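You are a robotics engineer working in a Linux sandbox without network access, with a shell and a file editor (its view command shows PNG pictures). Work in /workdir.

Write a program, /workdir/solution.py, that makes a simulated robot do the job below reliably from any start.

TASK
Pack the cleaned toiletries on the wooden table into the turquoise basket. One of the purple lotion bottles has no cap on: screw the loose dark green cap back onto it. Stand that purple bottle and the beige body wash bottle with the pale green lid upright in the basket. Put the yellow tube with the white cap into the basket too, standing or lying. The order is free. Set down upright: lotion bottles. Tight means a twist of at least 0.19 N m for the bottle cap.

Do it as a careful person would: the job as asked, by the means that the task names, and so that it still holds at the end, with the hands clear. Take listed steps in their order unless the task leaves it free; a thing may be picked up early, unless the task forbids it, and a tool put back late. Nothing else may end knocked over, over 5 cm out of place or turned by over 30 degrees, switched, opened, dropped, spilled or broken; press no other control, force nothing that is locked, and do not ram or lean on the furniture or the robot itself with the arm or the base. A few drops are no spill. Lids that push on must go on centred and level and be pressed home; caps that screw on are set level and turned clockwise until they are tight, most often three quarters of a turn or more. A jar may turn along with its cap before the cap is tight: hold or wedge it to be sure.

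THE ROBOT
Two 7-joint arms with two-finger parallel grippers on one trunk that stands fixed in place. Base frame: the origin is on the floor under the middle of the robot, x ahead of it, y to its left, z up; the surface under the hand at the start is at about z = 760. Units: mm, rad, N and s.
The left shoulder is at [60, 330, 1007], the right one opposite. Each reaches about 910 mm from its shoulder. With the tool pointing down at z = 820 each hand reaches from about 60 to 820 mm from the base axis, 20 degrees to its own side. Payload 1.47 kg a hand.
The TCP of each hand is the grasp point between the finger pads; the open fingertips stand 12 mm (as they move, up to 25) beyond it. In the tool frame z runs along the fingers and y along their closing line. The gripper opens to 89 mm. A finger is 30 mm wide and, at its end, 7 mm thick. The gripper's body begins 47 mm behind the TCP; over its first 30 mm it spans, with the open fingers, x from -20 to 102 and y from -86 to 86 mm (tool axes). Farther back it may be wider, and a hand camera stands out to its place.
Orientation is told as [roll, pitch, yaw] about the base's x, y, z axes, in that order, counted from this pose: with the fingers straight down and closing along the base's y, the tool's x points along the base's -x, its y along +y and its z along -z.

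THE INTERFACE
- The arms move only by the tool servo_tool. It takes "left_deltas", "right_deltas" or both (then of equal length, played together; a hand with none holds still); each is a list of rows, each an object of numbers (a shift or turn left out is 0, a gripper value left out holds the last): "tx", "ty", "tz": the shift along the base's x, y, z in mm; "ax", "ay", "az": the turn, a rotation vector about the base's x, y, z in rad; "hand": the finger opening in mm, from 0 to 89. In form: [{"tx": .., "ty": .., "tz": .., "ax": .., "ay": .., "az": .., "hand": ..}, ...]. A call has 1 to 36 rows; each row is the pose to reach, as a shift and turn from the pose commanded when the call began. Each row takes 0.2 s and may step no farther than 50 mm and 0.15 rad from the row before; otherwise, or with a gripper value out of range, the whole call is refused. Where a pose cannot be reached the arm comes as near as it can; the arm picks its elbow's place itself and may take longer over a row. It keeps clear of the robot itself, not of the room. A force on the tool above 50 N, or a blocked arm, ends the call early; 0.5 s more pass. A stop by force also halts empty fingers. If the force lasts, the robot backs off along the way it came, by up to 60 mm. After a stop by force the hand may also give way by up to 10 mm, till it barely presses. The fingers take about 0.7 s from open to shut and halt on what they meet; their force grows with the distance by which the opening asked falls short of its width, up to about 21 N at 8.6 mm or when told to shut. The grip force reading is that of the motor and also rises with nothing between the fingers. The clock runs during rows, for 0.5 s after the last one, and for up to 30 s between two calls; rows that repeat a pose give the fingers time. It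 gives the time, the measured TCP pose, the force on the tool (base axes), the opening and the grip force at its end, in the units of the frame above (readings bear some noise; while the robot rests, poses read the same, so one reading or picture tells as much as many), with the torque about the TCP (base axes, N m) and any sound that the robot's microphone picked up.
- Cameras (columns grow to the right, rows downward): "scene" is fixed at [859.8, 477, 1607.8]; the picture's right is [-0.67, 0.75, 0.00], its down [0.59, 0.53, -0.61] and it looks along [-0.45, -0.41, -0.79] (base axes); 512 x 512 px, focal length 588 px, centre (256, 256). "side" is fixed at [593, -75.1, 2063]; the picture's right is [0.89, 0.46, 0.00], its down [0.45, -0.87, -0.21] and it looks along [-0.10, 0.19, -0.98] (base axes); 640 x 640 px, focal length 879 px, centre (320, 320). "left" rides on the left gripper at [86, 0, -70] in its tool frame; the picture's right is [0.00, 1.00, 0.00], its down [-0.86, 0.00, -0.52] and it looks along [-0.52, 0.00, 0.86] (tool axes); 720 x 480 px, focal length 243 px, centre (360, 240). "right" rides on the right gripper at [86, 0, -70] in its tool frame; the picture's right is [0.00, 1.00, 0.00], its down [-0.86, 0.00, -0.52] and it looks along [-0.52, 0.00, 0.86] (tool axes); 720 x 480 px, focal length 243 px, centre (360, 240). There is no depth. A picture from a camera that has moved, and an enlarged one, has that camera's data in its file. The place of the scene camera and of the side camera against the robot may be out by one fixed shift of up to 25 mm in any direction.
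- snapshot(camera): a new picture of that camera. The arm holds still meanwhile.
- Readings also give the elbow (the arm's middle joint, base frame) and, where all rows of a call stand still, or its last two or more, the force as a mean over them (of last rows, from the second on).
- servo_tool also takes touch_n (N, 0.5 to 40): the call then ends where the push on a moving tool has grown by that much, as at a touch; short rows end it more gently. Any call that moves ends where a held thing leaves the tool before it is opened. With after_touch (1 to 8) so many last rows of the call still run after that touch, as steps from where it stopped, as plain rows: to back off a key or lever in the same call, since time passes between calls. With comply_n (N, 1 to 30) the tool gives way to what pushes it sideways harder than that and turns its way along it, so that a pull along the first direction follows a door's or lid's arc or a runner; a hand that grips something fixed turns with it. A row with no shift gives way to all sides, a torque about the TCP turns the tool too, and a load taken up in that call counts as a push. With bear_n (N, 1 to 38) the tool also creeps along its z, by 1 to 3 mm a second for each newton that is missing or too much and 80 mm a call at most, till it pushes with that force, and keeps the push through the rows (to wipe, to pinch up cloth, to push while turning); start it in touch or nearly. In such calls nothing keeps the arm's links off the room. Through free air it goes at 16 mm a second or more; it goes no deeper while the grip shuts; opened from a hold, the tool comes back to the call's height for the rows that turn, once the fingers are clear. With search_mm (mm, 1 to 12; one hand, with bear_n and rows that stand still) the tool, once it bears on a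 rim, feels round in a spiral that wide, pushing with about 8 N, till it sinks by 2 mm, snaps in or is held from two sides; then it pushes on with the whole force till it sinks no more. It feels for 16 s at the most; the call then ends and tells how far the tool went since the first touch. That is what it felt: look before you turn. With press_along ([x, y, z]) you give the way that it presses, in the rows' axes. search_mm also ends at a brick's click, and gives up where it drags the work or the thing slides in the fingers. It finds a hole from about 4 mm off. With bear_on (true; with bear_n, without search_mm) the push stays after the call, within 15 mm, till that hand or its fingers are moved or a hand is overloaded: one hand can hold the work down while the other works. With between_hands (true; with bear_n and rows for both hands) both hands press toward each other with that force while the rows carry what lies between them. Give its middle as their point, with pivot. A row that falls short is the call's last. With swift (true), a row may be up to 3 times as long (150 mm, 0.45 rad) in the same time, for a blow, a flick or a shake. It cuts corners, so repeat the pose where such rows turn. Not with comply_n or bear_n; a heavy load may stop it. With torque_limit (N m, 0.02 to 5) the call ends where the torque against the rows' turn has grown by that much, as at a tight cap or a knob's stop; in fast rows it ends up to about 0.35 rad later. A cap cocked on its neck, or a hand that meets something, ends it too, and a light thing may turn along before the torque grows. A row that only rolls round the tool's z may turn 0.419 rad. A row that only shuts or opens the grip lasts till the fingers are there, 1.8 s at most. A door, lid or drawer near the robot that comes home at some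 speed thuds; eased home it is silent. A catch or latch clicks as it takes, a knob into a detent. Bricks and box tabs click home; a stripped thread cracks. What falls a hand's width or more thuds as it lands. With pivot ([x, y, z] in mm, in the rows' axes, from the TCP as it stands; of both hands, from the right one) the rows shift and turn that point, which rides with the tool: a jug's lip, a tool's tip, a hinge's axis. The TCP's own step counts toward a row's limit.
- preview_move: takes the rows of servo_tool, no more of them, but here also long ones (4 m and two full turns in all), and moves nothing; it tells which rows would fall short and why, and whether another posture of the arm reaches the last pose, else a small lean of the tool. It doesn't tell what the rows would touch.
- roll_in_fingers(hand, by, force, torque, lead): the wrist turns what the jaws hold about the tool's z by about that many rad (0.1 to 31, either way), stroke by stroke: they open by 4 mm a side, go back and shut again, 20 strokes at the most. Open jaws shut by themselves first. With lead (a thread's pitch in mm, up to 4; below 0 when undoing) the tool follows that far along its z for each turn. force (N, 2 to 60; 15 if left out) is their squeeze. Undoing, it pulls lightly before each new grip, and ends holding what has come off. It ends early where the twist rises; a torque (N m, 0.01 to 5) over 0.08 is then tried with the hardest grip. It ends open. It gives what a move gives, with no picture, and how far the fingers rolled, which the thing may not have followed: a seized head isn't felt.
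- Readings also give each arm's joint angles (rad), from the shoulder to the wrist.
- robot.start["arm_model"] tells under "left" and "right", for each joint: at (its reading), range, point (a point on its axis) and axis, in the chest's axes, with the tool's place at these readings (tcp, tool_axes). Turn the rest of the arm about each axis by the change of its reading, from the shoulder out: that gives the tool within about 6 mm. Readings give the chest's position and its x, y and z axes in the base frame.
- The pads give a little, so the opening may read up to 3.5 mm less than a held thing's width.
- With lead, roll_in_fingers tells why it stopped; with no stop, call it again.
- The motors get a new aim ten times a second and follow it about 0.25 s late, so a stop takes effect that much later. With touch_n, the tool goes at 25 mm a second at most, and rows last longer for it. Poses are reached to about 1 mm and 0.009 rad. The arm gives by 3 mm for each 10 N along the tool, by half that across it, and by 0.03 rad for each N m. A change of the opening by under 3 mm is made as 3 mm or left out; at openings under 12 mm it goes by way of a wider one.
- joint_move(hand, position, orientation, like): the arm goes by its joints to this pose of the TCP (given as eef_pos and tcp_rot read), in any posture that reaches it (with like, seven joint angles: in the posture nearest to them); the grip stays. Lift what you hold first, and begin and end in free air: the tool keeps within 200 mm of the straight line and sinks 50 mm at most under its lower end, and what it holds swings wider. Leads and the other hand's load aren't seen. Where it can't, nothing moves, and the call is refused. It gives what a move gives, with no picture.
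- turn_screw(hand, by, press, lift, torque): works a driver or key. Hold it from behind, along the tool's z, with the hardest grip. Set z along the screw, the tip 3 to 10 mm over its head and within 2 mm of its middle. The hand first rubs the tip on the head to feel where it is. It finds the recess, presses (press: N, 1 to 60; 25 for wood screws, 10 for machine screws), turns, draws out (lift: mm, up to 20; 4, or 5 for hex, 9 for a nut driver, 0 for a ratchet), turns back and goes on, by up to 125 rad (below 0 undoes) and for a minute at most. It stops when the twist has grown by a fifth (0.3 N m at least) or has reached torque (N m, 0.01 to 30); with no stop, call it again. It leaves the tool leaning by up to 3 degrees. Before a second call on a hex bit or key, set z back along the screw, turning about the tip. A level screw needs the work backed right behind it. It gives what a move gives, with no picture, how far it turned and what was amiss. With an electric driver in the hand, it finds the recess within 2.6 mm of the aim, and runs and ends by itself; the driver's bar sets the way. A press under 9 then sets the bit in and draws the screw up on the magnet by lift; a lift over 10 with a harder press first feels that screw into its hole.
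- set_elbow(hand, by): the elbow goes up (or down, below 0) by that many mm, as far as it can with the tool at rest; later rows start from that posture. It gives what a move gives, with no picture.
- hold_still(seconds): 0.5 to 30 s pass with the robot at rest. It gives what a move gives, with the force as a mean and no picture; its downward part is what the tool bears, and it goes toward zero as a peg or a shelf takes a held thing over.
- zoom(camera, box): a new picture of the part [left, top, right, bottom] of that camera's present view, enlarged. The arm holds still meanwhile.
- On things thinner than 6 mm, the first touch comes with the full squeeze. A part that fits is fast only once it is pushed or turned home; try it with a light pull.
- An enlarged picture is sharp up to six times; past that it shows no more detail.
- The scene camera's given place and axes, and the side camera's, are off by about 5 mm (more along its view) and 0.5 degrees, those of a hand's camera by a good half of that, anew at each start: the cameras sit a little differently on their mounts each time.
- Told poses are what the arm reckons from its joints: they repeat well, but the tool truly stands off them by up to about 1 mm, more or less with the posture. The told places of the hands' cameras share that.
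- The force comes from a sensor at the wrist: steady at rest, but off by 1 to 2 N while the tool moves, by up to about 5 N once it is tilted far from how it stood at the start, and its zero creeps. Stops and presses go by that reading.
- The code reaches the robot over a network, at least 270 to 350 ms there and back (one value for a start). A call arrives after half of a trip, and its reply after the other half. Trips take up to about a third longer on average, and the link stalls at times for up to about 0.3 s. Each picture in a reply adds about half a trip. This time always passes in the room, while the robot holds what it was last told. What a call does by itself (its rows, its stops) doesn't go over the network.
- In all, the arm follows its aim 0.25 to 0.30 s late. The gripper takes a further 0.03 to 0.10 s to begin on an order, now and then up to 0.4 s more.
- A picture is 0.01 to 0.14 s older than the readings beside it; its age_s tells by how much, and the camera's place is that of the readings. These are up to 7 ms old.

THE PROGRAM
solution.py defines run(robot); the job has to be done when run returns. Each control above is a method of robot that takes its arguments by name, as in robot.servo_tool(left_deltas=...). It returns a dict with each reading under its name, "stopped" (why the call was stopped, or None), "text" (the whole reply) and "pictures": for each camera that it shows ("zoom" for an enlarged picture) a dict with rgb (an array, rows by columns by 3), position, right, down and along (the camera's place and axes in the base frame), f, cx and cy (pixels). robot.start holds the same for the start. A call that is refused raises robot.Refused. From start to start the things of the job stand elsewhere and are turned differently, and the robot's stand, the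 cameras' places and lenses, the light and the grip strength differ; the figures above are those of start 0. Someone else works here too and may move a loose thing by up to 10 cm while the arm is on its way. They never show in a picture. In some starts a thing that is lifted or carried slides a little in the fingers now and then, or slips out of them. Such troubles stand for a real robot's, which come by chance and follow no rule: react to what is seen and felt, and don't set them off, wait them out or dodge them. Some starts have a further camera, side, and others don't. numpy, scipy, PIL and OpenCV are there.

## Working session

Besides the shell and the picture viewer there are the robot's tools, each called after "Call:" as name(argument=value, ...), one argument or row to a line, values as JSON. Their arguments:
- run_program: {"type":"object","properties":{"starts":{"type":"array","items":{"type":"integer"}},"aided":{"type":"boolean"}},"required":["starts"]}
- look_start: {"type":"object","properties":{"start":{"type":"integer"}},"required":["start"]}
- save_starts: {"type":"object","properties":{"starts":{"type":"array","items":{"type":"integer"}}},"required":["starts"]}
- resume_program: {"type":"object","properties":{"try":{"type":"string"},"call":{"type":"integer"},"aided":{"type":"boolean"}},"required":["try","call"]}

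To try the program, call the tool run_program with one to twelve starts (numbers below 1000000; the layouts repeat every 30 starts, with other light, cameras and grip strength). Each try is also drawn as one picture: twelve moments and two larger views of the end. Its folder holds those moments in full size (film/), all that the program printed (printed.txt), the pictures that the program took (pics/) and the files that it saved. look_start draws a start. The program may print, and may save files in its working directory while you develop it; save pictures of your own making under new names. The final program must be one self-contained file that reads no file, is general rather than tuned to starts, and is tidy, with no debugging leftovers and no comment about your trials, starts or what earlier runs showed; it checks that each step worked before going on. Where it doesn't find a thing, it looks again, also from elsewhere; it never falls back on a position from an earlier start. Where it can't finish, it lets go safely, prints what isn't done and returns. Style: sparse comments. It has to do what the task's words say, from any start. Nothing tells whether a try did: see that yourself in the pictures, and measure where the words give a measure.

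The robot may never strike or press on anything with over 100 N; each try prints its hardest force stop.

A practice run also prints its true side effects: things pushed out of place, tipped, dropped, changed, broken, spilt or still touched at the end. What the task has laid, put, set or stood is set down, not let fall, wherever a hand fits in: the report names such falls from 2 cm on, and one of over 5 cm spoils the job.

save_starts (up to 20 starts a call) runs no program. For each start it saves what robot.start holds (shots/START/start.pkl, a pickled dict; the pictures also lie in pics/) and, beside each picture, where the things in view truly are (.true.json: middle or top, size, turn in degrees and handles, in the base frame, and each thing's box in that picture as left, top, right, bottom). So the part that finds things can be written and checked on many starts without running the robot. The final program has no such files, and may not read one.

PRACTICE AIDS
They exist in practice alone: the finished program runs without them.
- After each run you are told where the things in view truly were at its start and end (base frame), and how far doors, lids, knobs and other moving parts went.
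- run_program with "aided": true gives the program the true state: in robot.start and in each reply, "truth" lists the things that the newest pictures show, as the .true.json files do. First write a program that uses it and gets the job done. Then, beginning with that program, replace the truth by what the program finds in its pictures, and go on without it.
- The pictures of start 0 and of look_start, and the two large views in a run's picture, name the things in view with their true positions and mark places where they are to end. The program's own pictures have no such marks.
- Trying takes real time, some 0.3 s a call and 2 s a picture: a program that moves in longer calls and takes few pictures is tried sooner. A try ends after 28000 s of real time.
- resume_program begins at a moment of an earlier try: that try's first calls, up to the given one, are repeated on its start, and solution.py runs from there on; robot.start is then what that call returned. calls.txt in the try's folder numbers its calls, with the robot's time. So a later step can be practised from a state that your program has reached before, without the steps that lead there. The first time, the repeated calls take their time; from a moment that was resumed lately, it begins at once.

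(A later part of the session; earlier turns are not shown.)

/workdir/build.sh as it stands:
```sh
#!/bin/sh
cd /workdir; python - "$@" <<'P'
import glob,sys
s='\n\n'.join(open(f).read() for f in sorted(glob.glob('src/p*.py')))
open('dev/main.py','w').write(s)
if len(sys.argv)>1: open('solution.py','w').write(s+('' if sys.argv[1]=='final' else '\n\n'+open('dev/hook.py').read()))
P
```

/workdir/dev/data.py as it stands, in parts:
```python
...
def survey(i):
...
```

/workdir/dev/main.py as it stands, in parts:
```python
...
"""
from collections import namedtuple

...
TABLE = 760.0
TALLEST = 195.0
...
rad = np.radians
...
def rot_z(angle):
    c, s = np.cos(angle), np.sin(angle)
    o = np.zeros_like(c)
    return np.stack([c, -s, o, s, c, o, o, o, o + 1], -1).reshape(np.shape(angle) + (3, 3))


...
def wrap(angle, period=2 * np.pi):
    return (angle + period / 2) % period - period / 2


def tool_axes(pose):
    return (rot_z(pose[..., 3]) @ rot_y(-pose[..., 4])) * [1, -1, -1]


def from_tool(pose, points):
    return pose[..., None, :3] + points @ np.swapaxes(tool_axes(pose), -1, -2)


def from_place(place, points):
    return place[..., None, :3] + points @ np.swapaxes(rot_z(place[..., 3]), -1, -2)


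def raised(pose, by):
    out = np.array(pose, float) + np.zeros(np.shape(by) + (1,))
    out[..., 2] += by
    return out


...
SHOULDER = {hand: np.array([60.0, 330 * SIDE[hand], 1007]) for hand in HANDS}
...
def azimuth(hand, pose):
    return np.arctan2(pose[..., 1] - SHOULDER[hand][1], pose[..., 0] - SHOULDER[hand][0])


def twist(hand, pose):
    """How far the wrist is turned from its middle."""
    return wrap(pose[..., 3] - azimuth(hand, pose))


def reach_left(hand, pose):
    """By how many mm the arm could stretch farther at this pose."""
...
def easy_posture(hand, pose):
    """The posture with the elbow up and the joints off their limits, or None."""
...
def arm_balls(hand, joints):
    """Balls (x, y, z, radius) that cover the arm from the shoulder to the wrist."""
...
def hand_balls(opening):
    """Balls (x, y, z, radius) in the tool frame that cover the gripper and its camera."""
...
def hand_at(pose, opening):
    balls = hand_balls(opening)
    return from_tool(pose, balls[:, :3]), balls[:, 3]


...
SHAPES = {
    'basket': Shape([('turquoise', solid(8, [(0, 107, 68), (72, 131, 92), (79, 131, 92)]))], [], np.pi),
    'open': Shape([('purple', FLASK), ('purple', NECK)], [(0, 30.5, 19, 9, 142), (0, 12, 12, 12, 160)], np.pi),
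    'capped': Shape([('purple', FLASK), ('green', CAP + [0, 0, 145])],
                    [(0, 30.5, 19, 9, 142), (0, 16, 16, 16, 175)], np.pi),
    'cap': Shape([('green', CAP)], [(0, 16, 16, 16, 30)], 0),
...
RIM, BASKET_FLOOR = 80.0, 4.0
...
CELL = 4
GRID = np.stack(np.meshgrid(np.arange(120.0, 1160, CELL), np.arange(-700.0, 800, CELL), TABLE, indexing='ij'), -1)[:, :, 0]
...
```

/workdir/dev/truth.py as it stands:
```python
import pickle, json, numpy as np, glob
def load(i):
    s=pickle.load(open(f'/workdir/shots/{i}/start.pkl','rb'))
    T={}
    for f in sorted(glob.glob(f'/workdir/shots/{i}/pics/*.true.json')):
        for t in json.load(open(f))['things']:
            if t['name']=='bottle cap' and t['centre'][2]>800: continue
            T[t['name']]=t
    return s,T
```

```bash
cd /workdir; cat > src/p3_plan.py <<'E'
# ---------------------------------------------------------------- planning

Thing = namedtuple('Thing', 'kind place')
# take, hold: the tool pose in the thing's frame before and after the jaws shut; dragged: it stays low
Grasp = namedtuple('Grasp', 'take hold width opening dragged cost')
Pick = namedtuple('Pick', 'hand grasp pose column cost')
Plan = namedtuple('Plan', 'pick place path retreat cost')
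RELEASE = 11.0
HOLD_HEIGHT, HOLD_OPENING = 102.0, 68.0


def points_of(kind):
    return np.concatenate([points for _, points in SHAPES[kind].parts])


def hull_of(kind):
    return points_of(kind)[::2]


def combined(a, b):
    return np.hypot(np.maximum(a, 0), np.maximum(b, 0)) + np.minimum(np.maximum(a, b), 0)


def box_gap(x, y, a, b, corner):
    return combined(abs(x) - a + corner, abs(y) - b + corner) - corner


def thing_gap(kind, place, points):
    """The points' distance from a thing, taken as solid down to the table."""
    x, y, z = np.moveaxis(((points - place[..., None, :3]) @ rot_z(place[..., 3])).astype(np.float32), -1, 0)
    if kind == 'basket':
        outside = box_gap(x, y, 131, 92, 28)
        wall = 12 + 0.2 * np.clip(RIM - z, 0, RIM)
        return combined(np.maximum(outside, -wall - outside), z - RIM)
    return np.min([combined(box_gap(x - at, y, a, b, corner), z - top)
                   for at, a, b, corner, top in SHAPES[kind].posts], 0)


def pose_at(place, local):
    shift = (rot_z(place[..., 3]) @ local[..., :3, None])[..., 0]
    heading = place[..., 3:] + local[..., 3:4]
    return np.concatenate([place[..., :3] + shift, heading, local[..., 4:] + 0 * heading], -1)


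def place_under(pose, local):
    yaw = pose[3] - local[3]
    return np.r_[pose[:3] - rot_z(yaw) @ local[:3], yaw]


def load_points(kind, grasp):
    return (hull_of(kind) - grasp.hold[:3]) @ tool_axes(grasp.hold)


def penalty(value, least, plenty):
    return np.where(value < least, np.inf, 8 * (np.maximum(plenty - value, 0) / (plenty - least)) ** 2)


def seated(kind, along, heading, tilt, opening, lowest=0.0):
    """The lowest pose at which the open hand sits over this part of a thing without touching it."""
    back = 8 * np.sin(tilt)
    pose = np.array([along - back * np.cos(heading), -back * np.sin(heading), 0, heading, tilt])
    centres, radii = hand_at(pose, 40)
    pose[2] = max(lowest, (np.where(radii < 8, 3.5, 12) + radii - centres[:, 2]).max())
    centres, radii = hand_at(raised(pose, np.arange(0, 80.0)), opening)
    palm = hand_balls(opening)[:, 2] < -40
    clear = (thing_gap(kind, np.zeros(4), centres) - radii)[:, palm].min(1) > 9
    return raised(pose, clear.argmax())


def grasps_of(kind):
    found = []
    if kind == 'cap':
        for heading, opening in product(rad(np.arange(0, 360, 30)), (58, 46)):
            pose = np.array([0, 0, 32, heading, 0])
            found.append(Grasp(pose, pose, 32, opening, False, 2 * (opening < 50)))
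    elif kind == 'tube':
        for heading, tilt in product((0, np.pi), rad(np.arange(-60, 61, 12))):
            for (along, cost), opening in product(((14, 0), (-2, 1), (30, 2), (-16, 3)), (66, 54)):
                pose = seated(kind, along, heading, tilt, opening)
                found.append(Grasp(pose, pose, 42, opening, False, cost + 2 * (opening < 60) + 2 * tilt ** 2))
            for along, skew in product((-44, -30, 0, 42), rad([0, -12, 12, -24, 24])):
                take, hold = (seated(kind, along, heading + turn, tilt, 70) for turn in (skew, 0))
                found.append(Grasp(take, hold, 40, 58 + 45 * abs(skew), True, 6 + 40 * skew ** 2 + 2 * tilt ** 2))
    else:
        sides = [(0, 39, 0), (np.pi, 39, 0)] + [(turn, 61, 4) for turn in rad([90, 270]) if kind != 'wash']
        for (heading, width, cost), tilt, spare in product(sides, rad(np.arange(-45, 46, 15)), (26, 14)):
            pose = seated(kind, 0, heading, tilt, width + spare, 100)
            found.append(Grasp(pose, pose, width, width + spare, False, cost + 2 * (spare < 20) + 4 * tilt ** 2))
    return found


def spread(xs, ys, yaws, z):
    return np.stack(np.meshgrid(xs, ys, z, yaws, indexing='ij'), -1).reshape(-1, 4).astype(float)


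class Scene:
    """Where everything is, and the motions that keep clear of it."""

    def __init__(self):
        self.things = {}
        self.table = self.edge = self.clutter = self.heights = None
        self.least = 6.0
        self.grasps = {}

    def set_room(self, table, heights):
        self.table, self.heights = table, heights
        self.edge = ndimage.distance_transform_edt(table) * CELL
        layers = [(top, ndimage.distance_transform_edt(heights < top) * CELL - CELL)
                  for top in np.unique(heights[heights > 0])]
        self.clutter = np.array([np.min([np.full(table.shape, 99)] + [combined(flat, z - top) for top, flat in layers], 0)
                                 for z in range(0, 300, 6)], np.float32)

    @staticmethod
    def cells(points):
        index = np.rint((points[..., :2] - GRID[0, 0, :2]) / CELL).astype(int)
        return np.clip(index[..., 0], 0, GRID.shape[0] - 1), np.clip(index[..., 1], 0, GRID.shape[1] - 1)

    def gap(self, points, radii=0.0, without=()):
        """The least distance of each set of balls from everything on the table."""
        level = np.clip((points[..., 2] - TABLE) // 6, 0, len(self.clutter) - 1).astype(int)
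        gaps = self.clutter[(level, *self.cells(points))]
        for name, thing in self.things.items():
            if name not in without:
                gaps = np.minimum(gaps, thing_gap(thing.kind, thing.place, points))
        return (gaps - radii).min(-1)

    def arm_gap(self, hand, pose, without):
        joints = easy_posture(hand, pose)
        if joints is None:
            return -np.inf
        balls = arm_balls(hand, joints)[3:]
        return min(self.gap(balls[:, :3], balls[:, 3], without), (balls[:, 2] - balls[:, 3]).min() - TABLE)

    def grasps_of(self, kind):
        if kind not in self.grasps:
            self.grasps[kind] = grasps_of(kind)
        return self.grasps[kind]

    def in_basket(self, name):
        thing, basket = self.things[name], self.things['basket']
        x, y, _ = (thing.place[:3] - basket.place[:3]) @ rot_z(basket.place[3])
        return box_gap(x, y, 110, 71, 10) < 0

    def hand_cost(self, hand, poses, openings, without, most_twist=2.6):
        """How awkward or tight these poses are; infinite where the hand cannot be."""
        turned = abs(twist(hand, poses))
        cost = penalty(reach_left(hand, poses), 3, 45) + np.where(turned > most_twist, np.inf, 0.35 * turned ** 2)
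        some = np.isfinite(cost)
        if some.any():
            gaps = np.min([self.gap(*hand_at(poses[some], opening), without) for opening in openings], 0)
            cost[some] += penalty(gaps, self.least, self.least + 12)
        return cost

    def column(self, hand, pose, opening, without):
        """The way from a pose up to free air, drawn in where the arm is too short to go straight up."""
        centres, radii = hand_at(pose, opening)
        height = max(TABLE + TALLEST + 70 - (centres[:, 2] - radii).min(), 20)
        inward = -np.r_[np.cos(azimuth(hand, pose)), np.sin(azimuth(hand, pose)), 0, 0, 0]
        options = raised(pose, np.linspace(0, height, int(height / 12) + 2))[:, None] + np.arange(0, 240, 3)[:, None] * inward
        fits = reach_left(hand, options) >= min(reach_left(hand, pose), 18) - 0.01
        way = options[np.arange(len(options)), fits.argmax(1)]
        if not fits.any(1).all() or self.gap(*hand_at(way, opening), without).min() < min(self.least, 3):
            return None
        return way if min(self.arm_gap(hand, way[k], without) for k in (0, len(way) // 2, -1)) > self.least else None

    def carry(self, hand, start, end, kind, grasp, without):
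        """The lowest way that takes a held thing from start to end, or None."""
        load = load_points(kind, grasp)
        turn = twist(hand, end) - twist(hand, start)
        length = np.hypot(*(end - start)[:2]) + 100 * abs(turn) + 150 * abs(end[4] - start[4])
        t = np.linspace(0, 1, int(length / 12) + 2)
        way = start + t[:, None] * (end - start)
        way[:, 3] = azimuth(hand, way) + twist(hand, start) + t * turn
        way[:, 3] += start[3] - way[0, 3]

        def room(poses):
            held = from_tool(poses, load)
            gaps = np.minimum(self.gap(held, 0, without), self.gap(*hand_at(poses, grasp.width), without))
            return gaps, held[..., 2].min(-1) - TABLE

        ends = room(way[[0, -1]])[0] - 1
        needed = np.minimum(np.minimum(ends[0] + 0.1 * t * length, ends[1] + 0.1 * (1 - t) * length), self.least + 12)
        lifts = np.array([5.0]) if grasp.dragged else np.arange(16.0, 240, 14)
        gaps, above = room(raised(way[:, None], lifts))
        clear = (gaps >= needed[:, None]) & (above >= min(lifts[0] - 4, 11))
        if not clear.any(1).all():
            return None
        lift = ndimage.maximum_filter1d(lifts[clear.argmax(1)], 5, mode='nearest')
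        way = raised(way, np.minimum(np.maximum.accumulate(lift), np.maximum.accumulate(lift[::-1])[::-1]))
        if reach_left(hand, way).min() < 3 or min(self.arm_gap(hand, pose, without) for pose in way[::4]) < self.least:
            return None
        return way

    def picks(self, name, without=(), most=14):
        """The best ways for either hand to take a thing."""
        thing, found = self.things[name], []
        for hand in HANDS:
            options = []
            for grasp in self.grasps_of(thing.kind):
                pose = pose_at(thing.place, grasp.take)
                cost = self.hand_cost(hand, pose[None], (grasp.opening, grasp.width), (name, *without))[0]
                if np.isfinite(cost):
                    options.append(Pick(hand, grasp, pose, None, cost + grasp.cost))
            kept, count = set(), 0
            for pick in sorted(options, key=lambda pick: pick.cost):
                key = (*pick.grasp.take.round(1), pick.grasp.dragged)
                column = None if key in kept else self.column(hand, pick.pose, pick.grasp.opening, (name, *without))
                if column is not None:
                    found.append(pick._replace(column=column))
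                    kept.add(key)
                    count += 1
                    if count == most:
                        break
        return found

    def put_cost(self, name, hand, grasp, places, without=()):
        return self.hand_cost(hand, pose_at(places, grasp.hold), (grasp.width + RELEASE,), (name, *without))

    def transfer(self, name, picks, places, costs, without=(), tries=60):
        """The best pick and place, with the way between them, or None."""
        if not len(picks) or not len(places):
            return None
        kind, without = upright(self.things[name].kind), (name, *without)
        total = np.array([pick.cost + costs + self.put_cost(name, pick.hand, pick.grasp, places, without)
                          + 0.4 * abs(twist(pick.hand, pose_at(places, pick.grasp.hold)) - twist(pick.hand, pick.pose))
                          for pick in picks])
        for _ in range(tries):
            i, j = np.unravel_index(total.argmin(), total.shape)
            if not np.isfinite(total[i, j]):
                break
            pick, end = picks[i], pose_at(places[j], picks[i].grasp.hold)
            path = self.carry(pick.hand, pick.pose, end, kind, pick.grasp, without)
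            retreat = None if path is None else self.column(pick.hand, end, pick.grasp.width + RELEASE, without)
            if retreat is not None:
                return Plan(pick, places[j], path, retreat, total[i, j])
            near = np.hypot(*(places - places[j])[:, :2].T) < 25
            total[i, near & (abs(wrap(places[:, 3] - places[j, 3])) < 0.6)] = np.inf
            total[i] += 0.4
        return None

    def floor_places(self, kind, step, turn, without):
        """Places on the basket's floor, and how clear each is of the walls and of what is packed."""
        basket = self.things['basket'].place
        local = spread(np.arange(-84, 85, step), np.arange(-48, 49, step),
                       np.arange(0, SHAPES[kind].period - 0.01, rad(turn)), BASKET_FLOOR)
        places = np.c_[from_place(basket, local[:, :3]), local[:, 3] + basket[3]]
        gaps = self.gap(from_place(places, hull_of(kind)), 0, without)
        return places[gaps >= self.least - 1], gaps[gaps >= self.least - 1]

    def basket_places(self, name, later):
        """Places in the basket that leave room for so many more bottles, and their costs."""
        kind = upright(self.things[name].kind)
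        places, gaps = self.floor_places(kind, 6, 15, (name,))
        costs = penalty(gaps, self.least - 1, 18)
        if later and len(places):
            slots, slot_gaps = self.floor_places('wash', 12, 30, (name,))
            reachable = np.max([reach_left(hand, raised(pose_at(slots, grasp.hold), 100))
                                for hand in HANDS for grasp in self.grasps_of('wash')[::2] if abs(grasp.hold[4]) < 0.6], 0)
            slots, slot_gaps = slots[reachable > 10], slot_gaps[reachable > 10]
            outlines = from_place(slots, hull_of('wash')[24:36]).reshape(-1, 3) * [1, 1, 0] + [0, 0, TABLE]
            beside, apart = (thing_gap(k, at, outlines).reshape(len(at), len(slots), -1).min(-1)
                             for k, at in ((kind, places), ('wash', slots)))
            room = np.zeros(len(places))
            for margin in range(2, 21, 2):
                free = ((beside >= margin) & (slot_gaps >= margin)).astype(np.float32)
                if later > 1:
                    free = free * (free @ (apart >= margin + 8).astype(np.float32))
                room[free.any(1)] = margin
            costs = costs + 1.5 * penalty(room, self.least - 1, 20)
        return places[np.isfinite(costs)], costs[np.isfinite(costs)]

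    def table_places(self, name, without=()):
        """Open places on the table, and their costs."""
        thing = self.things[name]
        kind = upright(thing.kind)
        places = spread(np.arange(330, 860, 30), np.arange(-330, 331, 30),
                        thing.place[3] + np.arange(0, SHAPES[kind].period - 0.01, rad(22.5)), TABLE)
        outlines = from_place(places, hull_of(kind)[::3])
        basket = self.things['basket'].place
        x, y, _ = ((places[:, :3] - basket[:3]) @ rot_z(basket[3])).T
        costs = (penalty(self.gap(outlines, 0, (name, *without)), 14, 50) / 2 + np.where(box_gap(x, y, 131, 92, 28) < 0, np.inf, 0)
                 + penalty(self.edge[self.cells(outlines)].min(1), 30, 70) + 0.012 * np.hypot(*(places - thing.place)[:, :2].T))
        return places[np.isfinite(costs)], costs[np.isfinite(costs)]

    def packing_cost(self, name, places, later, without=()):
        """How hard it is to pack the thing from each of these places."""
        targets, target_costs = self.basket_places(name, later)
        options = [((target_costs + self.put_cost(name, hand, grasp, targets, without)).min(initial=np.inf) + grasp.cost, hand, grasp)
                   for hand in HANDS for grasp in self.grasps_of(upright(self.things[name].kind))
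                   if not grasp.dragged and grasp.opening > grasp.width + 20]
        best = np.full(len(places), np.inf)
        for cost, hand, grasp in sorted(options, key=lambda option: option[0])[:10]:
            poses = pose_at(places, grasp.take)
            lifted = penalty(reach_left(hand, raised(poses, 60)), 3, 30)
            best = np.minimum(best, cost + lifted + self.hand_cost(hand, poses, (grasp.opening,), (name, *without)))
        return best

    def holding(self, hand, places):
        """The side grips that steady a bottle under the other hand: their poses and costs."""
        found = []
        for heading in (0, np.pi):
            poses = pose_at(places, np.array([8 * np.cos(heading), 0, HOLD_HEIGHT, heading, rad(-70)]))
            aside = abs(wrap(twist(hand, poses) - np.pi))
            cost = self.hand_cost(hand, poses, (HOLD_OPENING,), ('bottle',), np.pi) + np.where(aside > 0.9, np.inf, 2 * aside ** 2)
            behind = poses[:, :3] - np.linspace(180, 420, 5)[:, None, None] * tool_axes(poses)[..., 2] * [1, 1, 0.7]
            cost += penalty(self.gap(behind.swapaxes(0, 1), 85, ('bottle',)), 0, 25)
            found.append((poses, cost + penalty(np.hypot(*(poses[:, :3] - SHOULDER[hand])[:, :2].T), 520, 620)))
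        return found

    def capping_cost(self, hand, places):
        """How hard it is for this hand to screw the cap on at these places while the other one holds."""
        above = pose_at(places, np.array([0, 0, 250, 0, 0]))
        sweep = self.gap(above[:, None, :3] + [0, 0, 0], 100, ('bottle', 'cap'))
        from_cap = np.hypot(*(places - self.things['cap'].place)[:, :2].T)
        holding = np.min([cost for _, cost in self.holding(other(hand), places)], 0)
        return holding + penalty(reach_left(hand, above), 12, 70) + penalty(sweep, 0, 20) + penalty(from_cap, 70, 130)


def other(hand):
    return HANDS[hand == 'left']


def upright(kind):
    return kind.removesuffix(' lying')
E
sed -i 's/^from collections import namedtuple/from collections import namedtuple\nfrom itertools import product/' src/p1_base.py; ./build.sh
cat > dev/synth.py <<'E'
import sys,time; sys.path.insert(0,'/workdir/dev')
from main import *
import truth, data, lab
def scene(i):
    s,T=truth.load(i)
    if i in data.SURVEYS: T={**T,**data.survey(i)[1]}
    cap={9:(590,-150),21:(540,-100)}.get(i) or T['bottle cap']['centre'][:2]
    T['bottle cap']=dict(centre=[*cap,775],yaw=0); ox,oy=round(cap[0]-540,-1),round(cap[1]+100,-1)
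    if i==14: ox,oy=-50,-50
    P=lab.places(T); sc=Scene()
    for n,k in(('basket','basket'),('bottle','open'),('wash','wash'),('tube','tube'),('cap','cap')): sc.things[n]=Thing(k,P[k])
    x,y=GRID[...,0]-ox,GRID[...,1]-oy; H=np.zeros(x.shape)
    for cx,cy,a,b,yaw,top in((990,-247,21,34,0,195),(1004,-66,21,37,0,195),(1001,38,21,36,0,195),(995,118,20,20,0,195 if i!=11 else 0),(577,-353,138,66,10,85),(700,570,50,40,0,50),(800,740,50,50,0,195),(1010,650,50,50,0,195)):
        l=(np.stack([x-cx,y-cy,x*0],-1))@rot_z(rad(yaw)); H[(abs(l[...,0])<a)&(abs(l[...,1])<b)]=top
    sc.set_room((x>360)&(x<1110)&(y>-560)&(y<800),H); return sc
def show(p,t0):
    if p is None: return 'NONE %.0fs'%(time.time()-t0)
    g=p.pick.grasp
    return '%s%s c%.0f/%.0f x%.0f h%.0f t%.0f o%.0f ->(%.0f,%.0f,%.0f) lift%.0f %.0fs'%(p.pick.hand[0],' drag' if g.dragged else '',p.pick.cost,p.cost,g.take[0],np.degrees(g.take[3]),np.degrees(g.take[4]),g.opening,*p.place[:2],np.degrees(p.place[3]),p.path[:,2].max()-p.pick.pose[2],time.time()-t0)
E
cat > /tmp/t.py <<'E'
import sys; sys.path.insert(0,'dev')
from synth import *
for i in map(int,sys.argv[1:]):
    sc=scene(i); t=time.time(); pk=sc.picks('tube'); pl,c=sc.basket_places('tube',2)
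    p=sc.transfer('tube',[k for k in pk if not k.grasp.dragged],pl,c)
    s='%2d picks %d/%d places %d | %s'%(i,sum(not k.grasp.dragged for k in pk),len(pk),len(pl),show(p,t))
    if p is None:
        pl,c=sc.table_places('tube'); c=c+sc.packing_cost('tube',pl,2); k=np.isfinite(c)
        s+=' || %d %s'%(k.sum(),show(sc.transfer('tube',pk,pl[k],c[k]),t))
    print(s,flush=True)
E
(python /tmp/t.py $(seq 0 14) > /tmp/o1 2>&1 &  python /tmp/t.py $(seq 15 29) > /tmp/o2 2>&1; wait); cat /tmp/o1 /tmp/o2
```

```text
 0 picks 18/28 places 922 | l c2/10 x-4 h0 t12 o66 ->(608,355,77) lift89 2s
 1 picks 7/14 places 922 | NONE 2s || 1363 r c9/17 x8 h0 t48 o66 ->(720,60,-16) lift86 4s
 2 picks 7/14 places 756 | NONE 1s || 1855 r c2/13 x-2 h180 t0 o66 ->(630,-60,-90) lift170 3s
 3 picks 14/14 places 856 | NONE 2s || 1076 r c2/10 x19 h180 t36 o66 ->(630,-90,-52) lift170 3s
 4 picks 17/28 places 794 | l c7/14 x11 h0 t24 o66 ->(805,229,328) lift186 2s
 5 picks 14/14 places 922 | r c1/14 x11 h0 t24 o66 ->(632,208,65) lift104 2s
 6 picks 1/14 places 892 | NONE 2s || 2423 r drag c11/19 x-47 h0 t24 o58 ->(660,-60,356) lift5 3s
 7 picks 14/28 places 624 | NONE 2s || 1935 r c3/15 x14 h0 t0 o66 ->(660,-120,-37) lift16 3s
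 8 picks 28/28 places 905 | l c2/7 x-2 h180 t0 o66 ->(733,362,151) lift186 2s
 9 picks 0/2 places 905 | NONE 2s || 805 NONE 3s
10 picks 23/28 places 922 | l c1/7 x1 h180 t24 o66 ->(691,318,193) lift104 2s
11 picks 0/2 places 890 | NONE 1s || 1457 l drag c18/25 x-51 h-12 t60 o67 ->(750,150,346) lift5 3s
12 picks 0/6 places 900 | NONE 2s || 674 NONE 3s
13 picks 0/14 places 892 | NONE 2s || 817 r drag c10/19 x-47 h168 t-24 o67 ->(630,-60,124) lift5 3s
14 picks 0/14 places 922 | NONE 2s || 1839 r drag c6/12 x-46 h180 t-12 o58 ->(600,-90,165) lift5 4s
15 picks 14/28 places 920 | NONE 2s || 798 r c4/10 x8 h0 t48 o66 ->(660,-30,1) lift128 3s
16 picks 7/14 places 409 | NONE 1s || 1919 r c3/28 x-8 h0 t48 o66 ->(600,-60,65) lift184 2s
17 picks 0/0 places 890 | NONE 1s || 1422 NONE 3s
18 picks 14/14 places 469 | NONE 1s || 1625 r c0/12 x14 h180 t0 o66 ->(660,-150,132) lift16 3s
19 picks 0/0 places 922 | NONE 2s || 596 NONE 3s
20 picks 5/28 places 906 | r c3/15 x1 h180 t24 o66 ->(678,162,238) lift104 2s
21 picks 28/28 places 922 | l c1/6 x12 h0 t12 o66 ->(621,376,350) lift104 2s
22 picks 3/15 places 911 | NONE 2s || 1571 r c4/11 x-14 h180 t12 o66 ->(630,-60,155) lift114 3s
23 picks 14/14 places 920 | NONE 2s || 991 r c2/9 x19 h180 t36 o66 ->(660,0,-105) lift16 4s
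24 picks 14/28 places 922 | NONE 2s || 1395 r c3/10 x20 h180 t48 o66 ->(660,-60,-70) lift16 4s
25 picks 27/28 places 922 | l c3/9 x1 h180 t24 o66 ->(639,255,151) lift104 2s
26 picks 14/23 places 922 | l c4/11 x11 h0 t24 o54 ->(483,132,-54) lift104 2s
27 picks 1/14 places 880 | NONE 2s || 735 r c12/22 x-22 h0 t48 o66 ->(570,60,359) lift170 3s
28 picks 28/28 places 856 | l c3/13 x3 h180 t36 o66 ->(777,187,219) lift172 2s
29 picks 0/1 places 905 | NONE 1s || 1020 NONE 3s
```

```bash
cd /workdir; grep -v "^       \|^jm" runs/005_start0/printed.txt | tail -12 | cut -c1-700; cat runs/005_start0/solution.py | tail -22
```

```text
down 34.2 [539.8, -99.7, 792.1] [0.003, -0.003, -1.567] F [-0.1, -0.1, 0.0] T [0.0, -0.02, -0.01] o 54.5 0.1 | None []
close 35.7 [539.8, -99.6, 792.4] [0.003, -0.003, -1.567] F [-0.2, 0.0, 0.1] T [-0.01, -0.02, 0.0] o 32.0 21.1 | None []
lift 37.9 [539.6, -100.0, 999.4] [0.002, -0.003, -1.565] F [-0.1, -0.3, -0.2] T [0.04, -0.02, 0.0] o 32.0 20.6 | None []
in 50.3 [680.3, -109.9, 862.3] [-0.002, -1.222, -0.609] F [1.0, 0.4, 0.1] T [-0.02, 0.1, -0.07] o 70.0 0.1 | None []
close 51.8 [680.3, -109.9, 862.2] [-0.002, -1.222, -0.609] F [0.7, 0.2, 0.4] T [-0.03, 0.09, -0.06] o 36.9 20.8 | None []
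touch 57.8 [682.9, -109.3, 955.2] [0.002, -0.001, -1.569] F [-0.6, 0.1, 0.2] T [0.0, -0.09, 0.0] o 32.0 21.1 | None []
STOP stopped in row 1 (right hand): the force on the tool changed by as much as was asked; the commanded pose now lies on the row's line, as far along as the tool got
touch 59.1 [682.3, -110.4, 952.0] [0.002, -0.001, -1.569] F [-0.3, -0.1, 0.6] T [-0.02, -0.04, 0.0] o 32.0 20.7 | stopped in row 1 (right hand): the force on the tool changed by as much as was asked; the commanded pose now lies on the row's line, as far along as the tool got ["stopped in row 1 (right hand): the force on the tool changed by as much as was asked; the commanded pose now lies on the row's line, as far along as the tool got"]
search 65.0 [683.1, -108.0, 939.4] [-0.012, -0.002, -1.569] F [-0.6, -0.6, 0.2] T [-0.01, -0.1, 0.0] o 32.0 21.6 | stopped in row 5 (right hand): it sank and bears again, or is held from two sides; the commanded pose is now the measured one ['the right tool went since the first touch: [0.6, 1.7, -12.3]', 'stopped in row 5 (right hand): it sank and bears again, or is held from two sides; the commanded pose is now the measured one']
roll 93.3 [682.6, -108.9, 936.1] [-0.003, -0.012, 2.643] F [-0.5, 0.3, 0.3] T [-0.04, -0.09, -0.01] o 48.0 0.1 | the twist at the wrist rose to the torque asked for ['fingers rolled: 5.463', 'strokes: 4', 'stopped: the twist at the wrist rose to the torque asked for']
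roll 106.5 [682.7, -109.2, 936.2] [-0.002, -0.012, 2.571] F [-0.5, -0.4, 0.5] T [0.06, -0.08, 0.01] o 48.0 0.2 | the twist at the wrist rose to the torque asked for ['fingers rolled: 0.017', 'strokes: 2', 'stopped: the twist at the wrist rose to the torque asked for']
roll 119.7 [682.5, -108.9, 936.5] [0.0, -0.011, 2.501] F [-0.5, -0.4, 0.0] T [0.07, -0.08, -0.01] o 47.6 0.1 | the twist at the wrist rose to the torque asked for ['fingers rolled: 0.017', 'strokes: 2', 'stopped: the twist at the wrist rose to the torque asked for']
    say('down',b.go('right',[*c,792],R,touch_n=4),'right')
    say('close',b.go('right',[*c,792],R,hand=0),'right')
    say('lift',b.go('right',[*c,1000],R),'right')
    b.go('right',[500,-300,1000],R)
    s=np.array(true(b.last,'slim lotion bottle')['centre'][:2])
    R=tool(-35,70,0); P=np.array([*s,862])
    jm(b,'left',P-R[:,2]*80+[0,0,150],R)
    b.go('left',P-R[:,2]*70,R,hand=70)
    say('in',b.go('left',P,R,touch_n=4),'left')
    say('close',b.go('left',P,R,hand=0),'left')
    R=tool(90,0,180)
    b.go('right',[*s,975],R)
    b.zoom('scene',[*s,920],130,'over'); b.zoom('right',[*s,920],60,'over')
    say('touch',b.go('right',[s[0]+2,s[1],955],R),'right')
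    say('touch',b.go('right',[s[0]+2,s[1],930],R,touch_n=3),'right')
    b.zoom('scene',[*s,920],60,'touch')
    b.last=r=robot.servo_tool(right_deltas=[{}]*5,bear_n=8,search_mm=5); say('search',r,'right')
    b.zoom('scene',[*s,920],60,'search')
    for k in range(3):
        b.last=r=robot.roll_in_fingers(hand='right',by=6.3,force=20,torque=0.3,lead=3); say('roll',r,'right')
        b.zoom('scene',[*s,920],60,'roll')
    pickle.dump(b.pics,open('pics.pkl','wb'))
```

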